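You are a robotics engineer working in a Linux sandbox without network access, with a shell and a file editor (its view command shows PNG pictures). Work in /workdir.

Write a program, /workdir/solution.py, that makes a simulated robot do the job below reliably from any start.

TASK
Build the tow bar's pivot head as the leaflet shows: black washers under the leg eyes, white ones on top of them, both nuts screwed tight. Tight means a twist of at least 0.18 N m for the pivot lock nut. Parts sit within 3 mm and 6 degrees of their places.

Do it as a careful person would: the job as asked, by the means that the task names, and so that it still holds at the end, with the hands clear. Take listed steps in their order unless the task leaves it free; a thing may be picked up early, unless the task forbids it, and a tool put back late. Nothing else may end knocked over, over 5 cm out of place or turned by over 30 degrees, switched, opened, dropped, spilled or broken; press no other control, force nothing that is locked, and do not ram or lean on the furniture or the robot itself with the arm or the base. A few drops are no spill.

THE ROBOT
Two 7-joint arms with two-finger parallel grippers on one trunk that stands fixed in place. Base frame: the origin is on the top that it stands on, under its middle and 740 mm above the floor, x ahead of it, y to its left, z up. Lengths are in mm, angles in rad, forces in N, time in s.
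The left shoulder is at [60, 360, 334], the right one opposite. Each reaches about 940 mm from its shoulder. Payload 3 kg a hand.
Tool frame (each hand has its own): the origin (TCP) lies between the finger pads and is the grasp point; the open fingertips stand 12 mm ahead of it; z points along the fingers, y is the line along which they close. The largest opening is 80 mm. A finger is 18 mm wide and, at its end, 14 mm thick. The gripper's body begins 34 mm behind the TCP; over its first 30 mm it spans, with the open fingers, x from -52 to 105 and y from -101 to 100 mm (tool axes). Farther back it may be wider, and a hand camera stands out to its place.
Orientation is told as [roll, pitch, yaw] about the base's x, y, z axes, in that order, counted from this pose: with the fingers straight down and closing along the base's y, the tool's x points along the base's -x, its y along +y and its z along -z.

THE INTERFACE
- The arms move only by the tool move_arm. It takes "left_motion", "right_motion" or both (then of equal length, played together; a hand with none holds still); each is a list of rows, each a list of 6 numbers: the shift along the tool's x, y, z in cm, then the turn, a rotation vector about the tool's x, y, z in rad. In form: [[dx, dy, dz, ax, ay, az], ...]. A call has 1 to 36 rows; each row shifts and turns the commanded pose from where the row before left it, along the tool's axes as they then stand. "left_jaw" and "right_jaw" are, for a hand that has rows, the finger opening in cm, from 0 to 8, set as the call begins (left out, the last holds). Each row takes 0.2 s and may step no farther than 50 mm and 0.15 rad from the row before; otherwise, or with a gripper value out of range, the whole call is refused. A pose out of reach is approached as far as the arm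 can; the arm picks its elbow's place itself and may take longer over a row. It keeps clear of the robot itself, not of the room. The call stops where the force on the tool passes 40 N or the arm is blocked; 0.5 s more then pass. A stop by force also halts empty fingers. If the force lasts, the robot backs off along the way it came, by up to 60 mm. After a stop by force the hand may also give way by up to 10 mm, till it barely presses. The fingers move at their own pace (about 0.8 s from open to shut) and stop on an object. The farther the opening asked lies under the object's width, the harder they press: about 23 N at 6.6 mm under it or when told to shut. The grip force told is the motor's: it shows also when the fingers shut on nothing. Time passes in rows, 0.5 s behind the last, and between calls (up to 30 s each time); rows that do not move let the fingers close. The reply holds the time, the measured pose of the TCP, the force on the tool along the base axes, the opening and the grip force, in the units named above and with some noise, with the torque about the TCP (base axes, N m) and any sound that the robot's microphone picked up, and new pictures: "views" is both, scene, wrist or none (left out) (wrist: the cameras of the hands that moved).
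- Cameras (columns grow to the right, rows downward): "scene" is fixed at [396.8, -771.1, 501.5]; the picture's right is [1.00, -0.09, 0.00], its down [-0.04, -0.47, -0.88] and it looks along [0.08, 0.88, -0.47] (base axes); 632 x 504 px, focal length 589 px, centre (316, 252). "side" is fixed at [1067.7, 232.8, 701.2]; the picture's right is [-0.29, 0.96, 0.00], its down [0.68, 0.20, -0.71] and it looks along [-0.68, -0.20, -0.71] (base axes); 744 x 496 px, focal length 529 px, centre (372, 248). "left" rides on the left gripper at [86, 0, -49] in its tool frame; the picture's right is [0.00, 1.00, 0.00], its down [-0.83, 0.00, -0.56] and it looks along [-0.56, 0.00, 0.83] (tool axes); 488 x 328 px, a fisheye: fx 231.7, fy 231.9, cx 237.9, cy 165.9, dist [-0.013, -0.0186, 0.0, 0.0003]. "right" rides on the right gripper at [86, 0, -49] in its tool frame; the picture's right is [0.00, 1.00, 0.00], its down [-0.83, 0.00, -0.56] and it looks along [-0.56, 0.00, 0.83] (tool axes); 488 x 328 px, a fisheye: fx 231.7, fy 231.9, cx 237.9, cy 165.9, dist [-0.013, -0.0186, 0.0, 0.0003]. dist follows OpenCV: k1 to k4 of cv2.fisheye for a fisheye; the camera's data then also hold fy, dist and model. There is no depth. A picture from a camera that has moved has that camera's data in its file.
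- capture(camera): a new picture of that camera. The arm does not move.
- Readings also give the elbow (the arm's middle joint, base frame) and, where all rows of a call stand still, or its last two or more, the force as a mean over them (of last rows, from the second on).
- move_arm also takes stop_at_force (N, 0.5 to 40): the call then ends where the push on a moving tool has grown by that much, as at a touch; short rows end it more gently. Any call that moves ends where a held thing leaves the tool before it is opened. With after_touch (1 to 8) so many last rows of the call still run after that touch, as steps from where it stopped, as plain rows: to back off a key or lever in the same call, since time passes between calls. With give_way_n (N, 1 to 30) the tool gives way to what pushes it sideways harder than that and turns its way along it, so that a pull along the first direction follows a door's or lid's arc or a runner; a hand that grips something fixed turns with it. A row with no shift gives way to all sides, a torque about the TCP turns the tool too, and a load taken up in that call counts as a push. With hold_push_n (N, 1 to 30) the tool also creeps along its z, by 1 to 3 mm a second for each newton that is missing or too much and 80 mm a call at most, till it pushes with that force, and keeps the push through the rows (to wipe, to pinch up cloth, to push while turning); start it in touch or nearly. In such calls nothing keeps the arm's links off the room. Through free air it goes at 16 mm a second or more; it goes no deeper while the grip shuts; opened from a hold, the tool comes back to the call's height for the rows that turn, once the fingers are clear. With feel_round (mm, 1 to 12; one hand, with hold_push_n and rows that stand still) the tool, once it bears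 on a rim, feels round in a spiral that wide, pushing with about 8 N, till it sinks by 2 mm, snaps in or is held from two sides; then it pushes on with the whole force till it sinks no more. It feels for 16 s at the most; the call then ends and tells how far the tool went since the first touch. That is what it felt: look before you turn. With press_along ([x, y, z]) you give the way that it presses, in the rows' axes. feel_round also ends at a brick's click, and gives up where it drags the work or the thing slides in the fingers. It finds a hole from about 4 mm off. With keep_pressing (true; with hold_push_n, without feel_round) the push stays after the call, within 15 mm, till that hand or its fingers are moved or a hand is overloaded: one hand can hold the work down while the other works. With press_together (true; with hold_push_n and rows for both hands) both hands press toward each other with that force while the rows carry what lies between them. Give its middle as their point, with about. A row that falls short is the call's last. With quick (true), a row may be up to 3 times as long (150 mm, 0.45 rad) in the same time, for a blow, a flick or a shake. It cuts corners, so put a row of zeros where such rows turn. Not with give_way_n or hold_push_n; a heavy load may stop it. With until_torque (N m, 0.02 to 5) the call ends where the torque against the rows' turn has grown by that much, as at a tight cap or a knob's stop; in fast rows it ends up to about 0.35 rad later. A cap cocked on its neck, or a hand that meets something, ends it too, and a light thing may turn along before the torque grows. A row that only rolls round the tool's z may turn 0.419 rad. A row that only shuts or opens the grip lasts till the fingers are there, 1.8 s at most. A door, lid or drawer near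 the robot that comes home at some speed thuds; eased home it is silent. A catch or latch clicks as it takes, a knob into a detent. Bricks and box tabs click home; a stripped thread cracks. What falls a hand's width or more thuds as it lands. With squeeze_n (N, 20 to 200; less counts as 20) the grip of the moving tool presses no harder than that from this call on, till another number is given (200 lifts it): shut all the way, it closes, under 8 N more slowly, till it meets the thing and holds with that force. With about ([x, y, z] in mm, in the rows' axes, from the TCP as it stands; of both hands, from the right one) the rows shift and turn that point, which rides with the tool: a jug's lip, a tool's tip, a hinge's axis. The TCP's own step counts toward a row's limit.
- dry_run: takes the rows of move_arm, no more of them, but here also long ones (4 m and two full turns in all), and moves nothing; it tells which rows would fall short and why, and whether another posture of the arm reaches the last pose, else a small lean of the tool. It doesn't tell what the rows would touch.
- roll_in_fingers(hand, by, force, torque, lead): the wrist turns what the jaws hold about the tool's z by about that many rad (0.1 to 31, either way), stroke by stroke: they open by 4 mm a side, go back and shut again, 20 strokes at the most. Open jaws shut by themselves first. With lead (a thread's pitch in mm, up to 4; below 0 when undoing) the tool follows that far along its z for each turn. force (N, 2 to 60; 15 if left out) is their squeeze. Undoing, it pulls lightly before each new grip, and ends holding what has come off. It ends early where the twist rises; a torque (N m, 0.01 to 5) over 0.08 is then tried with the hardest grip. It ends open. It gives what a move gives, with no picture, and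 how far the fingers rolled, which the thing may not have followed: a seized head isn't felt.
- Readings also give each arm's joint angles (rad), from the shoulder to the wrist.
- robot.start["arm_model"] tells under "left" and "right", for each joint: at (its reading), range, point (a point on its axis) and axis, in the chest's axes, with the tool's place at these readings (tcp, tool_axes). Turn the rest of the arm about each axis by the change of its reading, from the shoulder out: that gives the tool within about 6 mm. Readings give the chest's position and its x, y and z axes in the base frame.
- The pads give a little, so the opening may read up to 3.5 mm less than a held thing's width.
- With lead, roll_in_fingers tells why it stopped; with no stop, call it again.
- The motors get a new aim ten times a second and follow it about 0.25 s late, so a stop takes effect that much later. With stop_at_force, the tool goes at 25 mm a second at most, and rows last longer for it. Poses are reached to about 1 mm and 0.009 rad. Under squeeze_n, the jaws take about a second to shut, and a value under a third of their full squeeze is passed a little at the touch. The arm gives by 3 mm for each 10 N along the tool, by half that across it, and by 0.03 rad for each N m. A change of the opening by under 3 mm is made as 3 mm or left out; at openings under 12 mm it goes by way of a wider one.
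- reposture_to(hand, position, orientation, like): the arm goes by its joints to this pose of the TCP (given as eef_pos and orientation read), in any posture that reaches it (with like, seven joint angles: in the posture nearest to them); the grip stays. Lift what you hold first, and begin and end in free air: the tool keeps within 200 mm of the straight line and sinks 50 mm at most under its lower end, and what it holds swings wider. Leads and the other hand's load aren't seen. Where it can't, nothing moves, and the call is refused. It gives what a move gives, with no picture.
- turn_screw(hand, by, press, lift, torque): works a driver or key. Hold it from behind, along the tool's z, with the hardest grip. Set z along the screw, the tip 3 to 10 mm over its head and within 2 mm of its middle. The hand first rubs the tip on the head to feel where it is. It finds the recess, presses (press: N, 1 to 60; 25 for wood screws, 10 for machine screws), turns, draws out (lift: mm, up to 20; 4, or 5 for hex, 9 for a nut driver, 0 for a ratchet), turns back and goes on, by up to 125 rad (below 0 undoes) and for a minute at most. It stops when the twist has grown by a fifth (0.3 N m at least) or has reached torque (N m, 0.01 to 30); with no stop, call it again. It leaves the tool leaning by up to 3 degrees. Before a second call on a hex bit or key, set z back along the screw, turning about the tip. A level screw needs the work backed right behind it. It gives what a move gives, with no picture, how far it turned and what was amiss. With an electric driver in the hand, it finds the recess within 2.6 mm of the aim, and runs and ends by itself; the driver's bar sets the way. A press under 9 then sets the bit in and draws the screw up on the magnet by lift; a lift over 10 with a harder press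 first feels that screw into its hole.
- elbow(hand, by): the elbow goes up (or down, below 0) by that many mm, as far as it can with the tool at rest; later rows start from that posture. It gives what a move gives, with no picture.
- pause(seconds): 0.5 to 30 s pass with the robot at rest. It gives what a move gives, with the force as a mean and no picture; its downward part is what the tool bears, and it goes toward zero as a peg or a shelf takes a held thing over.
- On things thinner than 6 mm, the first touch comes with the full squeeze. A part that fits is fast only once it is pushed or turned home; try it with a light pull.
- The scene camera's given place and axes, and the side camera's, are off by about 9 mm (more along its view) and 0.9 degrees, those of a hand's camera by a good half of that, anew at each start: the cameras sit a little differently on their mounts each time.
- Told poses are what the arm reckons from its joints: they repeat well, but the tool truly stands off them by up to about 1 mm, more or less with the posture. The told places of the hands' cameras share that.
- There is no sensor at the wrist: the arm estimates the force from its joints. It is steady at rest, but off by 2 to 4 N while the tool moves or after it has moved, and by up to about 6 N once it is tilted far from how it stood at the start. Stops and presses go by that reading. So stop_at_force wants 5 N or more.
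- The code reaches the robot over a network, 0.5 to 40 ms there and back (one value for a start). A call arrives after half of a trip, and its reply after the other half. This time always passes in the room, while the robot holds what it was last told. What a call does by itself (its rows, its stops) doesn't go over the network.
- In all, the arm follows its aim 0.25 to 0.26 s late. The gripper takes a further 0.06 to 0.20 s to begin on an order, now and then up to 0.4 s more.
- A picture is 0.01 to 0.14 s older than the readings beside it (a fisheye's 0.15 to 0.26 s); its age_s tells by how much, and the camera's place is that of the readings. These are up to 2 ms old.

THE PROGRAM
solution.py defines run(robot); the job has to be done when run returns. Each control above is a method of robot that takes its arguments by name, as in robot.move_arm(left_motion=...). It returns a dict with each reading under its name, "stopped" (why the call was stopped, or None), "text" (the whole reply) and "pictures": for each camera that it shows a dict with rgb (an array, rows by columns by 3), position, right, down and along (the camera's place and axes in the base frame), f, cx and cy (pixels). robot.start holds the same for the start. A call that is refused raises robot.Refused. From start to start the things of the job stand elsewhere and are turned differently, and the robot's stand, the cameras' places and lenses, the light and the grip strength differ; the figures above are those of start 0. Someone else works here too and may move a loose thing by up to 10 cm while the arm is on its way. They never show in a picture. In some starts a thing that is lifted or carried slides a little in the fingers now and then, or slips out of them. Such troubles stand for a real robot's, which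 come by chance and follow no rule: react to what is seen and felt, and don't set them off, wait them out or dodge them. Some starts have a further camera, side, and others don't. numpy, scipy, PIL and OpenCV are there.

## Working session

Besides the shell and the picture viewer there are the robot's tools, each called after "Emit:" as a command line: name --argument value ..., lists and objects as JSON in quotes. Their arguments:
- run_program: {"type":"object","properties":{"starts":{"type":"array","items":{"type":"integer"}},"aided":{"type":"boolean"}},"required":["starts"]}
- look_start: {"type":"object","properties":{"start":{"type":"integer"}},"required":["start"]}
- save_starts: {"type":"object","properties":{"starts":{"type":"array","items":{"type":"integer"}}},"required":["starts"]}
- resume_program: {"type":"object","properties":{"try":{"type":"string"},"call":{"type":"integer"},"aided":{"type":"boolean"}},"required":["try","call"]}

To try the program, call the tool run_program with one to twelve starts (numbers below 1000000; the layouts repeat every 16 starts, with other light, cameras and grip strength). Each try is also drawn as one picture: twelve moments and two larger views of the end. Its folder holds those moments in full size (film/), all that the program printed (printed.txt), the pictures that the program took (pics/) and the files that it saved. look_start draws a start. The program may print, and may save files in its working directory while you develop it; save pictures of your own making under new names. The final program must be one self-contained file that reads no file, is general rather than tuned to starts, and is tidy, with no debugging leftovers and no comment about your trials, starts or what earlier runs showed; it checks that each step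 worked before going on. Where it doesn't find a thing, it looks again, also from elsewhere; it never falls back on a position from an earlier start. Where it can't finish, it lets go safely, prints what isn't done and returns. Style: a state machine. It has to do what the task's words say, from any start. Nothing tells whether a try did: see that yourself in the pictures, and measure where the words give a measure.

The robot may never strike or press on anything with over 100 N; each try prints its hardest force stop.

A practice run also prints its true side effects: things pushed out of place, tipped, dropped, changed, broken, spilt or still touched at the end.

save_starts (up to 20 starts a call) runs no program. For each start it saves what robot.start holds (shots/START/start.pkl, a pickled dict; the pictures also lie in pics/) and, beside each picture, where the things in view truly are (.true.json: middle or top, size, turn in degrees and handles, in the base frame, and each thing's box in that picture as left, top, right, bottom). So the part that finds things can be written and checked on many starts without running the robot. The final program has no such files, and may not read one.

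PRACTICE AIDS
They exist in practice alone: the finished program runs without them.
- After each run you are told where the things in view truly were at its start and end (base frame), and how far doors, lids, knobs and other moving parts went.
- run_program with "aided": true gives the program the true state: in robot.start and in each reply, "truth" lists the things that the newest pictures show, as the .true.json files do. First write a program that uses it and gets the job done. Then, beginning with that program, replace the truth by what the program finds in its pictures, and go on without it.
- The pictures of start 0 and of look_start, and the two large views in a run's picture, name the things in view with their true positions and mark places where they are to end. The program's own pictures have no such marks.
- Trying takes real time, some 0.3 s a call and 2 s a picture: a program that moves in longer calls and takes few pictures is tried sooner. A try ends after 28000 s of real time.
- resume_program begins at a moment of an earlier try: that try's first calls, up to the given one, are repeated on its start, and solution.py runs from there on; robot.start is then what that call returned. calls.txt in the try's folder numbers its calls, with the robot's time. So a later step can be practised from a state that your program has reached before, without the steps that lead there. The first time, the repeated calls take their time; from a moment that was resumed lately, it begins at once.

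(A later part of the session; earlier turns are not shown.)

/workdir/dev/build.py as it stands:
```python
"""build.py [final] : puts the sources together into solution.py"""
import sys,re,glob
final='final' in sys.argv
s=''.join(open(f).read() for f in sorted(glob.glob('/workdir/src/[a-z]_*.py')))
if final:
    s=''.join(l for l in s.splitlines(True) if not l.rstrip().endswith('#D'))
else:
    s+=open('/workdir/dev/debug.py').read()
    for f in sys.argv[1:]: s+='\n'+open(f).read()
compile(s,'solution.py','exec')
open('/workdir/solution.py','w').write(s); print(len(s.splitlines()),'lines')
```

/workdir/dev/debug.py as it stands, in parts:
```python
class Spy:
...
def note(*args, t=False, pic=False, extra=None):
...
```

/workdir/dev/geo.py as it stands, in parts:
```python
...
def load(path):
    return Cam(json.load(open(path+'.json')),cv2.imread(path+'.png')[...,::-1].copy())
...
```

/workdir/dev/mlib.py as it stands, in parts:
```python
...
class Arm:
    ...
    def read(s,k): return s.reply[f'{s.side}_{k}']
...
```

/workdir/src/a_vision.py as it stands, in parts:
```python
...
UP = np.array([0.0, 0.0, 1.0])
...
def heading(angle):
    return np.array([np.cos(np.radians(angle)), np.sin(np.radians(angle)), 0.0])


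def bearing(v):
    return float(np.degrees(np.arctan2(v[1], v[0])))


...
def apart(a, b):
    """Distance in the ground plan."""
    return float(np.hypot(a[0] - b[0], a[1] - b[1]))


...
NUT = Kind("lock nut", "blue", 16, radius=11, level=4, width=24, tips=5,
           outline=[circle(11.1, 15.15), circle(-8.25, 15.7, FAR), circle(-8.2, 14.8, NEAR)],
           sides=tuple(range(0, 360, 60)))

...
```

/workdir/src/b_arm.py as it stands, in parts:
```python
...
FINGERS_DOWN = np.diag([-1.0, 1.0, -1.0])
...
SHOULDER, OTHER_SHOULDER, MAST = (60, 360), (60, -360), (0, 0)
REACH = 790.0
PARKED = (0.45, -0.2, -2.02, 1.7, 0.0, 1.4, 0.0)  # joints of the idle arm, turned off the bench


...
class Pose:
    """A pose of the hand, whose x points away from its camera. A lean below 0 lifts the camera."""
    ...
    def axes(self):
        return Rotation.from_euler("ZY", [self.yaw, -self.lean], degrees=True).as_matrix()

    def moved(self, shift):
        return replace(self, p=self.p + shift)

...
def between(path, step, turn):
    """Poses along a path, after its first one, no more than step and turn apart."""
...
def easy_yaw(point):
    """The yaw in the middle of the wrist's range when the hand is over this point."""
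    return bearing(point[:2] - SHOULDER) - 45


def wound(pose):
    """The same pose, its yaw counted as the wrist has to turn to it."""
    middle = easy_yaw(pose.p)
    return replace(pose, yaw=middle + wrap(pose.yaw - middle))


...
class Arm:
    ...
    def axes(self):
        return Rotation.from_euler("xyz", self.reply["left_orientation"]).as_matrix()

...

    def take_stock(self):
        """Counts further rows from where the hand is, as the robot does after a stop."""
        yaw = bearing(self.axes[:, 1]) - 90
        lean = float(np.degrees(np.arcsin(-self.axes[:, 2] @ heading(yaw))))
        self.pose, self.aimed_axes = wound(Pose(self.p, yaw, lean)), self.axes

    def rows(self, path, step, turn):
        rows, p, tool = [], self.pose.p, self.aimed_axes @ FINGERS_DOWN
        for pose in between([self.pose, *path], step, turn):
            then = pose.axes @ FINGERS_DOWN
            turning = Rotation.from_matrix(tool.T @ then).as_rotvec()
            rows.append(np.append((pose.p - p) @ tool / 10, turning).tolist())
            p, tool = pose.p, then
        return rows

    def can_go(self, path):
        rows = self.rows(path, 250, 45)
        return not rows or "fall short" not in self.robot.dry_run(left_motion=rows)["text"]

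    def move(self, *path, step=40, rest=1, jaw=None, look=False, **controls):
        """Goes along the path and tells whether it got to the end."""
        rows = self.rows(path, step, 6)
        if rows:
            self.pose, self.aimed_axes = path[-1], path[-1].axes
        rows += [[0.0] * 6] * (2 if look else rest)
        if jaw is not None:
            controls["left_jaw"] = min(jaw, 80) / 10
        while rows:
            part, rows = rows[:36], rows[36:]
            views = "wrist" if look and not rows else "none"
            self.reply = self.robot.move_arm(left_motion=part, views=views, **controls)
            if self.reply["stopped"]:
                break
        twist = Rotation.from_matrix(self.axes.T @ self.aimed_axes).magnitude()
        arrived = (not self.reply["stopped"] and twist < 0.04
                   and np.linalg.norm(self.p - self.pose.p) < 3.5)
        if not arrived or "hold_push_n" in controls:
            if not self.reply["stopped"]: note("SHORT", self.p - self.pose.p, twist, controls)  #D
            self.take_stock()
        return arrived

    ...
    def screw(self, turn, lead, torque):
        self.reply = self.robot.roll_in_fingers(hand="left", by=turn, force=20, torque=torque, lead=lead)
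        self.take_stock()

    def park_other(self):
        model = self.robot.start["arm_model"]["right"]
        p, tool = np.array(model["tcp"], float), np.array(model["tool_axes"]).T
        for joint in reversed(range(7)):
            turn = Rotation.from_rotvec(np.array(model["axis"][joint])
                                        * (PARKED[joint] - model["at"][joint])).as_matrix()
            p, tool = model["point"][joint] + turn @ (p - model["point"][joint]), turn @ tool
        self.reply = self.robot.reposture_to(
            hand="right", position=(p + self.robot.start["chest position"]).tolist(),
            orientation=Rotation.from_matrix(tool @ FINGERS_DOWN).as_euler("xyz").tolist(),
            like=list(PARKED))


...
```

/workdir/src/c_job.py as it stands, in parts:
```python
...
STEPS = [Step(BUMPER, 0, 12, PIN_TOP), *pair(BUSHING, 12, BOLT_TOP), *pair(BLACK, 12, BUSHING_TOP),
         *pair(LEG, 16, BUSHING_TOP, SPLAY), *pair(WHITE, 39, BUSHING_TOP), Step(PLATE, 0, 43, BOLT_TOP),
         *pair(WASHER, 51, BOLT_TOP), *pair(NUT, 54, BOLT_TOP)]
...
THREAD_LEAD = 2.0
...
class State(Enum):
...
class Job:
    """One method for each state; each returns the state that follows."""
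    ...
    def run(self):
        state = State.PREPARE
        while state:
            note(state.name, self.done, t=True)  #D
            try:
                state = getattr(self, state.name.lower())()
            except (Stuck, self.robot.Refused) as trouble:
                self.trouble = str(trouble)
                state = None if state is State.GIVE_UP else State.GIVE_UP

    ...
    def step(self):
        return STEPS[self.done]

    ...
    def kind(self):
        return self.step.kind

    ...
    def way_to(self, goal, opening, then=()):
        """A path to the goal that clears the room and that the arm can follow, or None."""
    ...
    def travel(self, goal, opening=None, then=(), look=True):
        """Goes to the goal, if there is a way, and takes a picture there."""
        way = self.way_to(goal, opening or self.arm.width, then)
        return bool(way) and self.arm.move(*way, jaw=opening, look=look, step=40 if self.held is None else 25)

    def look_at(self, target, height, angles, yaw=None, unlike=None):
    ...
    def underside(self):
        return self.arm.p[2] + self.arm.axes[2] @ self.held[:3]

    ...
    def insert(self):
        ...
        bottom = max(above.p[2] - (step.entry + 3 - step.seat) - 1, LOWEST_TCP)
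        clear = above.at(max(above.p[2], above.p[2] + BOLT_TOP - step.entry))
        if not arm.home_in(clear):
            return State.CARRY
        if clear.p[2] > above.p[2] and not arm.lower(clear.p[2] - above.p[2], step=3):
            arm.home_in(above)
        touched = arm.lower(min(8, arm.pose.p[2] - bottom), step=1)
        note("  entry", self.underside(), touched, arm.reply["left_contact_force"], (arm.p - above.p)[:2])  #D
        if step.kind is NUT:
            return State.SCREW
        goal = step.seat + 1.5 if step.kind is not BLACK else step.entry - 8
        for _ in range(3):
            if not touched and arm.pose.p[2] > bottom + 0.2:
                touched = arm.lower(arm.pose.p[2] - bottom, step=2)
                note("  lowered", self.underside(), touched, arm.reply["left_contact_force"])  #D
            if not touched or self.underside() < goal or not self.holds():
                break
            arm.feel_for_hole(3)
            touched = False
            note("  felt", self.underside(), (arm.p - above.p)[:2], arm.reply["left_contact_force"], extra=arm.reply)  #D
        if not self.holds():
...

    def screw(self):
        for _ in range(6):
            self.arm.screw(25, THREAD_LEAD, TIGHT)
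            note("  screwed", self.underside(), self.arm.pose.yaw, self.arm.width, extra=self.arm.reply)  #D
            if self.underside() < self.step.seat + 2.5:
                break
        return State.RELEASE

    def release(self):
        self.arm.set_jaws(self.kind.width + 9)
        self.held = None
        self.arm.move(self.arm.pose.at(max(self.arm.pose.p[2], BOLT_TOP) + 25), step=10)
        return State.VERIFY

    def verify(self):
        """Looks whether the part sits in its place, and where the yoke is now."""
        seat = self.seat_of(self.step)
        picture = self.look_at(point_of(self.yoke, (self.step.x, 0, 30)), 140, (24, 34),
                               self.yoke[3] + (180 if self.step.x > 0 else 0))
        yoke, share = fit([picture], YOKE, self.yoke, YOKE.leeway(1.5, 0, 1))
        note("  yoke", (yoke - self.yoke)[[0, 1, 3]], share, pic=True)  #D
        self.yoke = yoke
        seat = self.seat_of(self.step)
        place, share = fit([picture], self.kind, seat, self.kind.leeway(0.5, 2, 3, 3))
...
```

```bash
cd /workdir; cut -c1-260 runs/016_start4/log.txt
```

```text
  key right_mean force [-1.4 -3.3 0.1]
  key left_mean force [-0.2 -1.2 0.0]
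over [420.1 -64.8 72.6] -1.0 -0.9 32.80 0.10 T [26.0 -18.0 8.0] F [-0.8 -1.0 1.4] t=1172 #7
grip [420.1 -65.2 72.7] -1.0 -0.9 23.30 35.40 T [20.0 -5.0 11.0] F [0.3 -3.6 1.4] t=1174 #8
turn [420.1 -65.2 72.7] -1.5 -1.2 23.30 35.20 T [24.0 -28.0 21.0] F [-1.4 -1.4 1.7] t=1176 #9
turn [420.1 -65.2 72.7] -2.0 -1.8 23.30 35.10 T [23.0 -27.0 27.0] F [-0.7 -1.2 1.4] t=1177 #10
turn [420.1 -65.2 72.7] -2.5 -2.0 23.30 35.10 T [30.0 -18.0 31.0] F [-0.1 -1.6 1.4] t=1178 #11
turn [420.1 -65.2 72.7] -3.0 -2.6 23.30 35.20 T [31.0 -29.0 33.0] F [-0.5 -1.3 1.3] t=1180 #12
turn [420.1 -65.2 72.7] -3.5 -3.1 23.30 35.20 T [22.0 -4.0 44.0] F [-1.6 -0.7 2.4] t=1181 #13
turn [420.1 -65.2 72.7] -4.0 -3.5 23.40 34.70 T [22.0 -10.0 38.0] F [0.1 -1.7 1.2] t=1182 #14
turn [420.2 -65.2 72.7] -4.5 -4.0 23.40 34.80 T [28.0 -24.0 33.0] F [-0.6 -1.4 1.3] t=1184 #15
turn [420.2 -65.2 72.7] -5.0 -4.4 23.40 35.00 T [32.0 -27.0 36.0] F [-0.5 -1.3 1.3] t=1185 #16
turn [420.2 -65.2 72.7] -5.5 -4.8 23.40 35.20 T [21.0 -17.0 55.0] F [-0.3 -1.2 1.5] t=1186 #17
open [420.2 -65.2 72.7] -5.5 -5.8 34.50 0.10 T [23.0 -13.0 5.0] F [-0.6 -0.7 1.2] t=1188 #18
over [485.7 -0.0 72.9] -33.0 -33.2 34.50 0.10 T [32.0 -8.0 3.0] F [-0.9 -1.5 0.5] t=1196 #23
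grip [485.5 -0.2 73.0] -33.0 -33.1 23.10 35.20 T [29.0 2.0 3.0] F [-1.6 -2.0 1.1] t=1199 #24
turn [485.5 -0.2 73.1] -33.5 -33.3 23.10 34.90 T [28.0 3.0 22.0] F [-0.4 -1.7 0.4] t=1200 #25
turn [485.5 -0.2 73.1] -34.0 -33.5 23.10 35.10 T [25.0 6.0 24.0] F [-0.5 -1.5 0.5] t=1201 #26
turn [485.5 -0.2 73.1] -34.5 -34.1 23.10 35.20 T [46.0 -25.0 19.0] F [-1.6 -1.8 1.4] t=1203 #27
turn [485.5 -0.2 73.2] -35.0 -34.6 23.10 34.40 T [46.0 -24.0 25.0] F [-0.4 -2.2 0.4] t=1204 #28
turn [485.5 -0.2 73.2] -35.5 -35.1 23.10 35.20 T [40.0 -23.0 23.0] F [-1.6 -2.0 0.9] t=1205 #29
turn [485.5 -0.2 73.2] -36.0 -35.6 23.10 35.10 T [24.0 13.0 38.0] F [-0.5 -1.7 0.5] t=1207 #30
turn [485.5 -0.2 73.2] -36.5 -36.0 23.30 35.10 T [36.0 -21.0 30.0] F [-2.1 -1.6 1.0] t=1208 #31
turn [485.5 -0.2 73.2] -37.0 -36.4 23.30 35.00 T [34.0 2.0 27.0] F [-1.9 -1.5 1.3] t=1209 #32
turn [485.5 -0.2 73.2] -37.5 -36.8 23.30 35.10 T [25.0 13.0 41.0] F [-1.3 -1.5 1.0] t=1210 #33
turn [485.5 -0.2 73.2] -38.0 -37.2 23.30 34.80 T [25.0 9.0 57.0] F [0.4 -2.5 0.4] t=1212 #34
open [485.5 -0.2 73.2] -38.0 -38.2 34.30 0.00 T [34.0 -2.0 0.0] F [-0.6 -1.3 0.4] t=1214 #35
down [0.1 -0.1 -0.1 -0.3 0.0 -0.5 -0.5 -0.6 -0.8 0.0] [0.0 0.0 0.0 -0.5 -0.7 -0.1 0.1 0.0 -0.1 0.0] [0.2 0.4 0.5 -0.2 -0.1 0.0 0.1 0.3 0.3 -0.3]
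side [-0.2 -0.5 -0.6 -0.6 -0.2 -0.3 -0.2 -0.3 -0.5 -0.5] [0.1 0.1 -0.2 -0.5 -0.5 -0.2 -0.2 -0.2 -0.5 -0.5] [-0.3 -0.3 -0.3 -0.3 -0.3 -0.3 -0.3 -0.3 0.3 -0.2]
down [0.0 -0.4 0.0 -0.2 -0.2 -0.3 -0.7 -0.3 -0.4 -0.5] [-0.1 0.0 0.0 -0.2 -0.3 -0.5 -0.2 -0.1 -0.4 -0.5] [-0.2 -0.6 -0.4 -0.2 -0.4 -0.5 -0.3 -0.6 -0.7 -0.4]
side [-0.8 -0.3 -0.2 -0.3 0.1 0.1 0.1 -0.0 -0.0 0.1] [-0.5 -0.1 -0.4 -0.7 -0.7 -0.4 -0.4 -0.4 -0.4 -0.3] [-0.3 -0.3 -0.3 -0.3 -0.3 -0.3 -0.3 -0.3 -0.8 -0.5]
```

```bash
cd /workdir; python3 - <<'EOF'
p='src/a_vision.py'; s=open(p).read()
s=s.replace("sides=tuple(range(0, 360, 60)))","sides=tuple(range(30, 390, 60)))")
open(p,'w').write(s)

p='src/b_arm.py'; s=open(p).read()
a=s.index('    def take_stock(self):'); b=s.index('    def park_other(self):')
s=s[:a]+'''    def take_stock(self):
        """Counts further rows from where the hand is, as the robot does after a stop."""
        yaw = bearing(self.axes[:, 1]) - 90
        lean = float(np.degrees(np.arcsin(-self.axes[:, 2] @ heading(yaw))))
        self.pose, self.aimed_axes = wound(Pose(self.p, yaw, lean)), self.axes

    def take_place(self):
        """Counts further rows from the measured position, which takes out what it is off by."""
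        self.pose = replace(self.pose, p=self.p)

    def rows(self, path, step, turn):
        rows, p, tool = [], self.pose.p, self.aimed_axes @ FINGERS_DOWN
        for pose in between([self.pose, *path], step, turn):
            then = pose.axes @ FINGERS_DOWN
            turning = Rotation.from_matrix(tool.T @ then).as_rotvec()
            rows.append(np.append((pose.p - p) @ tool / 10, turning).tolist())
            p, tool = pose.p, then
        return rows

    def can_go(self, path):
        rows = self.rows(path, 250, 45)
        return not rows or "fall short" not in self.robot.dry_run(left_motion=rows)["text"]

    def play(self, rows, look=False, **controls):
        """Sends rows in as many calls as it takes; tells whether they all ran."""
        while rows:
            part, rows = rows[:36], rows[36:]
            views = "wrist" if look and not rows else "none"
            self.reply = self.robot.move_arm(left_motion=part, views=views, **controls)
            if self.reply["stopped"]:
                return False
        return True

    def move(self, *path, step=40, turn=7.5, look=False, **controls):
        """Goes along the path and tells whether it got to the end."""
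        rows = self.rows(path, step, turn)
        if rows:
            self.pose, self.aimed_axes = path[-1], path[-1].axes
        ran = self.play(rows + [STILL] * (1 + look), look, **controls)
        twist = Rotation.from_matrix(self.axes.T @ self.aimed_axes).magnitude()
        arrived = ran and twist < 0.04 and np.linalg.norm(self.p - self.pose.p) < 5
        if not ran and "stop_at_force" in controls and twist < 0.02:
            self.take_place()
        elif not arrived:
            if ran: note("SHORT", self.p - self.pose.p, twist, controls)  #D
            self.take_stock()
        return arrived

    def home_in(self, pose):
        """Goes to a pose close by, in as many goes as it takes to get right onto it."""
        for _ in range(4):
            self.take_place()
            if not self.move(pose, step=8):
                return False
            if apart(self.p, pose.p) < 0.35 and abs(self.p[2] - pose.p[2]) < 0.7:
                break
        return True

    def lower(self, distance, along=UP, step=1.5):
        """Goes down gently, by that distance or till it touches; tells whether it touched."""
        self.move(self.pose.moved(-distance * along), step=step, stop_at_force=6)
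        return bool(self.reply["stopped"])

    def set_jaws(self, opening, squeeze=None):
        controls = {"squeeze_n": squeeze} if squeeze else {}
        if not self.play([STILL] * (7 if squeeze else 4), left_jaw=opening / 10, **controls):
            self.take_stock()

    def feel_for_hole(self, radius):
        down = -UP @ self.aimed_axes @ FINGERS_DOWN
        self.play([STILL] * 3, hold_push_n=8, feel_round=radius, press_along=down.tolist())
        self.take_stock()

    def roll(self, angle, sink, turn, torque):
        """Turns clockwise, sinking as it goes; tells whether it met that torque before the end."""
        end = replace(self.pose.moved(-sink * UP), yaw=self.pose.yaw - angle)
        return not self.move(end, turn=turn, until_torque=torque)

    def twist(self):
        """The torque against turning clockwise, as a mean of several readings."""
        readings = []
        for _ in range(4):
            self.play([STILL])
            readings.append(self.reply["left_torque"][2])
        return float(np.mean(readings))

'''+s[b:]
s=s.replace('''REACH = 790.0
''','''REACH = 790.0
STILL = [0.0] * 6
''')
open(p,'w').write(s)

p='src/c_job.py'; s=open(p).read()
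s=s.replace('''        way = self.way_to(goal, opening or self.arm.width, then)
        return bool(way) and self.arm.move(*way, jaw=opening, look=look, step=40 if self.held is None else 25)
''','''        self.arm.take_place()
        way = self.way_to(goal, opening or self.arm.width, then)
        jaws = {"left_jaw": opening / 10} if opening else {}
        return bool(way) and self.arm.move(*way, look=look, step=40 if self.held is None else 25, **jaws)
''')
a=s.index('    def screw(self):'); b=s.index('    def release(self):')
s=s[:a]+'''    def screw(self):
        """Runs the nut down in strokes that start on its flats, slowly once it nears the washer."""
        arm = self.arm
        for _ in range(30):
            room = arm.pose.yaw - (easy_yaw(arm.p) - 130)
            free = (self.underside() - self.step.seat - 1.2) / THREAD_LEAD * 360
            angle = min(room, free if free > 30 else 100)
            met = arm.roll(angle, angle / 360 * THREAD_LEAD, 20 if free > 30 else 3, 0.3 if free > 30 else 0.15)
            note("  stroke", angle, met, self.underside(), arm.pose.yaw, arm.width, arm.reply["left_contact_force"], np.array(arm.reply["left_torque"]) * 100, arm.p, t=True)  #D
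            if met:
                break
            if room - angle < 20:
                arm.set_jaws(36)
                turn_back = (easy_yaw(arm.p) + 130 - arm.pose.yaw) // 60 * 60
                arm.move(replace(arm.pose, yaw=arm.pose.yaw + turn_back), turn=23)
                arm.set_jaws(0)
        for _ in range(40):  #D
            note("  twist", arm.twist(), arm.pose.yaw, bearing(arm.axes[:, 0]), arm.width, arm.reply["left_grip_force"])  #D
            if arm.reply["left_torque"][2] > 1.3 or _ > 25: break  #D
            arm.move(replace(arm.pose, yaw=arm.pose.yaw - 1))  #D
        return State.RELEASE

'''+s[b:]
s=s.replace('''        if step.kind is NUT:
            return State.SCREW
''','''        if step.kind is NUT:
            touched = touched or arm.lower(8, step=1)
            note("  thread", self.underside(), touched, arm.reply["left_contact_force"], (arm.p - above.p)[:2])  #D
            return State.SCREW
''')
s=s.replace('''            note(state.name, self.done, t=True)  #D
''','''            state = hook(self, state)  #D
''')
open(p,'w').write(s)

p='dev/debug.py'; s=open(p).read()
s+='''

RESUME = None
def hook(job, state):
    import pickle, base64, zlib
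    global RESUME
    if RESUME:
        d = pickle.loads(zlib.decompress(base64.b64decode(RESUME))); RESUME = None
        state = State[d.pop("state")]; d.pop("call"); pose, job.arm.aimed_axes = d.pop("arm"); job.arm.pose = Pose(*pose)
        K = {s.kind.name: s.kind for s in STEPS}; d["leads"] = {K[k]: v for k, v in d["leads"].items()}
        job.__dict__.update(d)
    note(state.name, job.done, t=True)
    d = {k: v for k, v in job.__dict__.items() if k not in ("robot", "arm", "scan", "close_ups", "leads")}
    d.update(state=state.name, call=Spy.now.n, leads={k.name: v for k, v in job.leads.items()},
             arm=((job.arm.pose.p, job.arm.pose.yaw, job.arm.pose.lean), job.arm.aimed_axes))
    with open("states.pkl", "ab") as f: pickle.dump(d, f)
    return state
'''
open(p,'w').write(s)
EOF
cat > dev/res.py <<'EOF'
"""res.py RUN STATE DONE [nth] : writes dev/hook.py that resumes there; prints the call"""
import sys,pickle,base64,zlib
def stream(f):
    with open(f,'rb') as h:
        while True:
            try: yield pickle.load(h)
            except EOFError: return
if __name__=='__main__':
    run,state,done=sys.argv[1:4]; n=int((sys.argv+[0])[4])
    d=[d for d in stream(f'/workdir/runs/{run}/states.pkl') if d['state']==state and d['done']==int(done)][n]
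    open('/workdir/dev/hook.py','w').write('RESUME = %r\n'%base64.b64encode(zlib.compress(pickle.dumps(d))).decode()); print('call',d['call'])
EOF
cat > dev/x2.py <<'EOF'
def run(robot):
    robot=Spy(robot); j=Job(robot)
    j.mount=np.array([5.5,1.6,-14.2,-.4,.4,-.2]); j.yoke=np.array([453.3,-32.7,0,44.8,0,0]); j.bench=np.array([122.,94,64]); j.done=12
    j.leads={NUT:[(1,np.array([696,229,4,0,0,0.]))]}
    j.prepare=lambda:State.CHOOSE
    j.survey=lambda:None
    j.run()
EOF
python3 dev/build.py dev/x2.py
```

```text
1231 lines
```

Emit:
resume_program --try "015_start4" --call 490

```text
start 4: the program crashed; ended at 694 s after 0 calls; force stops 1, the hardest at 40 N; side effects: none; picture: runs/017_start4/film.png
truly, at the start (base frame, mm): tow bar yoke middle [406.0, 15.0, 37.0], turned 45.0 degrees; pivot bushing middle [137.0, -159.0, 20.0], turned 46.0 degrees; black thrust washer middle [295.0, -290.0, 15.0], turned 46.0 degrees; leg eye middle [614.0, 110.0, 16.0], turned 45.0 degrees; white thrust washer middle [241.0, -238.0, 15.0], turned 46.0 degrees; pivot bolt washer middle [587.0, -78.0, 2.0], turned -159.0 degrees; pivot bushing middle [220.0, -73.0, 20.0], turned 46.0 degrees; black thrust washer middle [357.0, -225.0, 15.0], turned 46.0 degrees; leg eye middle [668.0, 164.0, 16.0], turned 45.0 degrees; white thrust washer middle [303.0, -173.0, 15.0], turned 46.0 degrees; pivot bolt washer middle [360.0, -107.0, 2.0], turned 167.0 degrees; leg bumper middle [178.0, -116.0, 18.0], turned 46.0 degrees; yoke top plate middle [569.0, 251.0, 17.0], turned 45.0 degrees; pivot lock nut middle [749.0, 176.0, 12.0], turned 45.0 degrees; pivot lock nut middle [696.0, 229.0, 12.0], turned 45.0 degrees; pivot leg tray middle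 [629.0, 191.0, 7.0], turned 45.0 degrees
truly, at the end (base frame, mm): tow bar yoke middle [406.0, 15.0, 37.0], turned 45.0 degrees; pivot bushing middle [420.0, -64.0, 28.0], turned -101.0 degrees; black thrust washer middle [420.0, -65.0, 14.0], turned -74.0 degrees; leg eye middle [436.0, -95.0, 27.0], turned 27.0 degrees; white thrust washer middle [420.0, -65.0, 41.0], turned -29.0 degrees; pivot bolt washer middle [486.0, 0.0, 53.0], turned 140.0 degrees; pivot bushing middle [486.0, 0.0, 28.0], turned -88.0 degrees; black thrust washer middle [486.0, 0.0, 14.0], turned -75.0 degrees; leg eye middle [516.0, -16.0, 27.0], turned 62.0 degrees; white thrust washer middle [486.0, 0.0, 41.0], turned -74.0 degrees; pivot bolt washer middle [420.0, -65.0, 53.0], turned -180.0 degrees; leg bumper middle [453.0, -33.0, 26.0], turned 91.0 degrees; yoke top plate middle [453.0, -32.0, 47.0], turned 44.0 degrees; pivot lock nut middle [749.0, 176.0, 12.0], turned 45.0 degrees; pivot lock nut middle [696.0, 229.0, 12.0], turned 45.0 degrees; pivot washer tray middle [258.0, -192.0, 7.0], turned 46.0 degrees
Traceback (most recent call last):
  File "solution.py", line 1231, in run
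    j.run()
    ~~~~~^^
  File "solution.py", line 755, in run
    state = hook(self, state)  #D
  File "solution.py", line 1222, in hook
    with open("states.pkl", "ab") as f: pickle.dump(d, f)
                                        ~~~~~~~~~~~^^^^^^
AttributeError: Can't get local object 'run.<locals>.<lambda>'
```

```bash
cd /workdir; sed -i 's/j.prepare=/Job.prepare=/; s/j.survey=/Job.survey=/; s/lambda:/lambda s:/' dev/x2.py; python3 dev/build.py dev/x2.py
```

```text
1231 lines
```

Emit:
resume_program --try "015_start4" --call 490

```text
start 4: the program ran to its end; ended at 926 s after 200 calls; force stops 0; side effects: none; picture: runs/018_start4/film.png
truly, at the start (base frame, mm): tow bar yoke middle [406.0, 15.0, 37.0], turned 45.0 degrees; pivot bushing middle [137.0, -159.0, 20.0], turned 46.0 degrees; black thrust washer middle [295.0, -290.0, 15.0], turned 46.0 degrees; leg eye middle [614.0, 110.0, 16.0], turned 45.0 degrees; white thrust washer middle [241.0, -238.0, 15.0], turned 46.0 degrees; pivot bolt washer middle [587.0, -78.0, 2.0], turned -159.0 degrees; pivot bushing middle [220.0, -73.0, 20.0], turned 46.0 degrees; black thrust washer middle [357.0, -225.0, 15.0], turned 46.0 degrees; leg eye middle [668.0, 164.0, 16.0], turned 45.0 degrees; white thrust washer middle [303.0, -173.0, 15.0], turned 46.0 degrees; pivot bolt washer middle [360.0, -107.0, 2.0], turned 167.0 degrees; leg bumper middle [178.0, -116.0, 18.0], turned 46.0 degrees; yoke top plate middle [569.0, 251.0, 17.0], turned 45.0 degrees; pivot lock nut middle [749.0, 176.0, 12.0], turned 45.0 degrees; pivot lock nut middle [696.0, 229.0, 12.0], turned 45.0 degrees; pivot leg tray middle [629.0, 191.0, 7.0], turned 45.0 degrees
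truly, at the end (base frame, mm): tow bar yoke middle [406.0, 15.0, 37.0], turned 45.0 degrees; leg eye middle [436.0, -95.0, 27.0], turned 27.0 degrees; pivot bolt washer middle [486.0, 0.0, 52.0], turned 135.0 degrees; black thrust washer middle [486.0, 0.0, 14.0], turned -75.0 degrees; leg eye middle [516.0, -16.0, 27.0], turned 62.0 degrees; pivot bolt washer middle [420.0, -65.0, 53.0], turned 180.0 degrees; yoke top plate middle [453.0, -32.0, 47.0], turned 44.0 degrees; pivot lock nut middle [749.0, 176.0, 12.0], turned 45.0 degrees; pivot lock nut middle [486.0, 0.0, 62.0], turned 51.0 degrees; pivot leg tray middle [629.0, 191.0, 7.0], turned 45.0 degrees; pivot washer tray middle [258.0, -192.0, 7.0], turned 46.0 degrees; pivot head leaflet middle [218.0, 271.0, 133.0], turned 47.0 degrees
```

```bash
cd /workdir; cut -c1-170 runs/018_start4/log.txt
```

```text
PREPARE 12 t=0 #0
CHOOSE 12 t=0 #0
lock nut [(1, 696, 229)]
INSPECT 12 t=0 #0
  key every row is in reach 
  flat [692.8 224.8 10.2 0.0 0.0 0.0] 0.61 0.48 pic2
INSPECT 12 t=699 #4
  flat [697.6 228.4 5.4 0.0 0.0 0.0] 0.79 0.88 pic4
GRASP 12 t=710 #9
  above [696.8 228.7 21.5] -165.26 0 moved [-0.4 -0.1 0.0 0.0 0.0 0.0] 0.80 pic5
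  down [0.0 -0.5 0.5] None [-0.3 -1.5 0.0]
  gripped 23.40 [-0.1 -0.4 -18.0 164.8 0.2 -0.1]
CARRY 12 t=720 #16
  in hand [0.5 0.2 -17.6 0.0 1.0 -1.4] moved [0.6 0.2 0.4 0.0 1.0 -1.3] 0.69 0.60 pic6
  yoke [0.1 -0.3 -0.2] 0.88
INSERT 12 t=724 #18
  entry 67.66 False [-0.8 -2.2 -0.9] [0.3 -0.2]
  key stopped in row 3 (left hand) the force on the tool changed by as much as was asked; the commanded pose now lies on the row's line, as far along as the tool got
  thread 66.36 True [-0.4 -1.9 -0.3] [0.2 -0.2]
SCREW 12 t=731 #24
  stroke 80.02 False 65.96 -215.22 23.40 [-0.4 -1.6 -0.6] [23.0 6.0 5.0] [486.1 -0.5 83.6] t=733 #25
  stroke 239.94 False 65.26 -215.17 23.30 [-1.3 -1.4 0.0] [20.0 -7.0 1.0] [485.4 -0.2 82.9] t=742 #29
  stroke 240.02 False 63.36 -215.19 23.40 [-0.8 -0.6 -0.9] [35.0 -9.0 -4.0] [485.6 -0.3 81.0] t=752 #33
  stroke 240.05 False 62.36 -215.24 23.40 [0.0 -1.2 0.3] [36.0 -3.0 0.0] [486.1 -0.3 80.0] t=761 #37
  stroke 239.96 False 60.76 -215.19 23.40 [-1.4 -1.1 -0.2] [32.0 -11.0 4.0] [485.8 -0.0 78.4] t=770 #41
  stroke 239.98 False 59.66 -215.17 23.40 [-0.6 -0.6 -1.0] [20.0 -7.0 3.0] [485.7 0.0 77.3] t=780 #45
  stroke 239.97 False 58.86 -215.14 23.30 [-3.4 -1.4 0.3] [27.0 -9.0 -8.0] [485.5 0.0 76.5] t=790 #49
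  stroke 240.04 False 57.46 -215.17 23.30 [-1.6 -1.9 -0.2] [39.0 -15.0 -7.0] [485.5 0.0 75.1] t=799 #53
  stroke 240.03 False 55.46 -215.20 23.40 [-0.1 -0.9 -0.9] [27.0 8.0 -8.0] [485.9 -0.2 73.1] t=809 #57
  stroke 136.40 False 55.36 -111.60 23.30 [-0.8 -0.2 1.7] [34.0 1.0 3.0] [485.9 0.1 73.0] t=817 #61
  key stopped in row 10 (left hand) the torque grew by the amount asked; the commanded pose is now the measured one
  !! 62 move_arm stopped in row 10 (left hand): the torque grew by the amount asked; the commanded pose is now the measured one
  stroke 100 True 55.16 -139.23 23.30 [0.0 -0.9 -1.0] [26.0 -21.0 -5.0] [485.9 -0.0 72.8] t=821 #62
  twist 0.05 -139.23 -139.00 23.30 35.00
  twist 0.06 -140.23 -139.97 23.30 35.40
  twist 0.01 -141.23 -140.89 23.30 34.70
  twist 0.08 -142.23 -141.81 23.30 34.50
  twist 0.09 -143.23 -142.72 23.30 35.50
  twist 0.09 -144.23 -143.81 23.30 35.50
  twist 0.10 -145.23 -144.67 23.30 35.60
  twist 0.14 -146.23 -145.93 23.30 35.00
  twist 0.10 -147.23 -146.73 23.30 34.60
  twist 0.16 -148.23 -147.77 23.30 34.70
  twist 0.17 -149.23 -148.57 23.10 35.40
  twist 0.14 -150.23 -149.71 23.10 35.40
  twist 0.17 -151.23 -150.40 23.10 34.90
  twist 0.21 -152.23 -151.66 23.10 35.00
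  twist 0.32 -153.23 -152.52 23.10 34.70
  twist 0.35 -154.23 -153.72 23.10 35.40
  twist 0.31 -155.23 -154.47 23.30 35.60
  twist 0.26 -156.23 -155.50 23.30 34.70
  twist 0.38 -157.23 -156.53 23.30 34.90
  twist 0.30 -158.23 -157.39 23.30 34.80
  twist 0.38 -159.23 -158.31 23.40 35.20
  twist 0.31 -160.23 -159.11 23.50 35.00
  twist 0.42 -161.23 -160.26 23.70 34.70
  twist 0.29 -162.23 -161.40 23.70 35.10
  twist 0.40 -163.23 -162.20 23.70 34.50
  twist 0.34 -164.23 -163.29 23.80 34.90
  twist 0.41 -165.23 -164.10 23.90 35.50
RELEASE 12 t=921 #196
VERIFY 12 t=924 #198
  yoke [0.8 -0.0 -0.2] 0.81 pic7
  seated [0.0 0.1 0.5 0.0 -1.1 2.1] 0.67 0.60
CHOOSE 13 t=926 #200
SURVEY 13 t=926 #200
```

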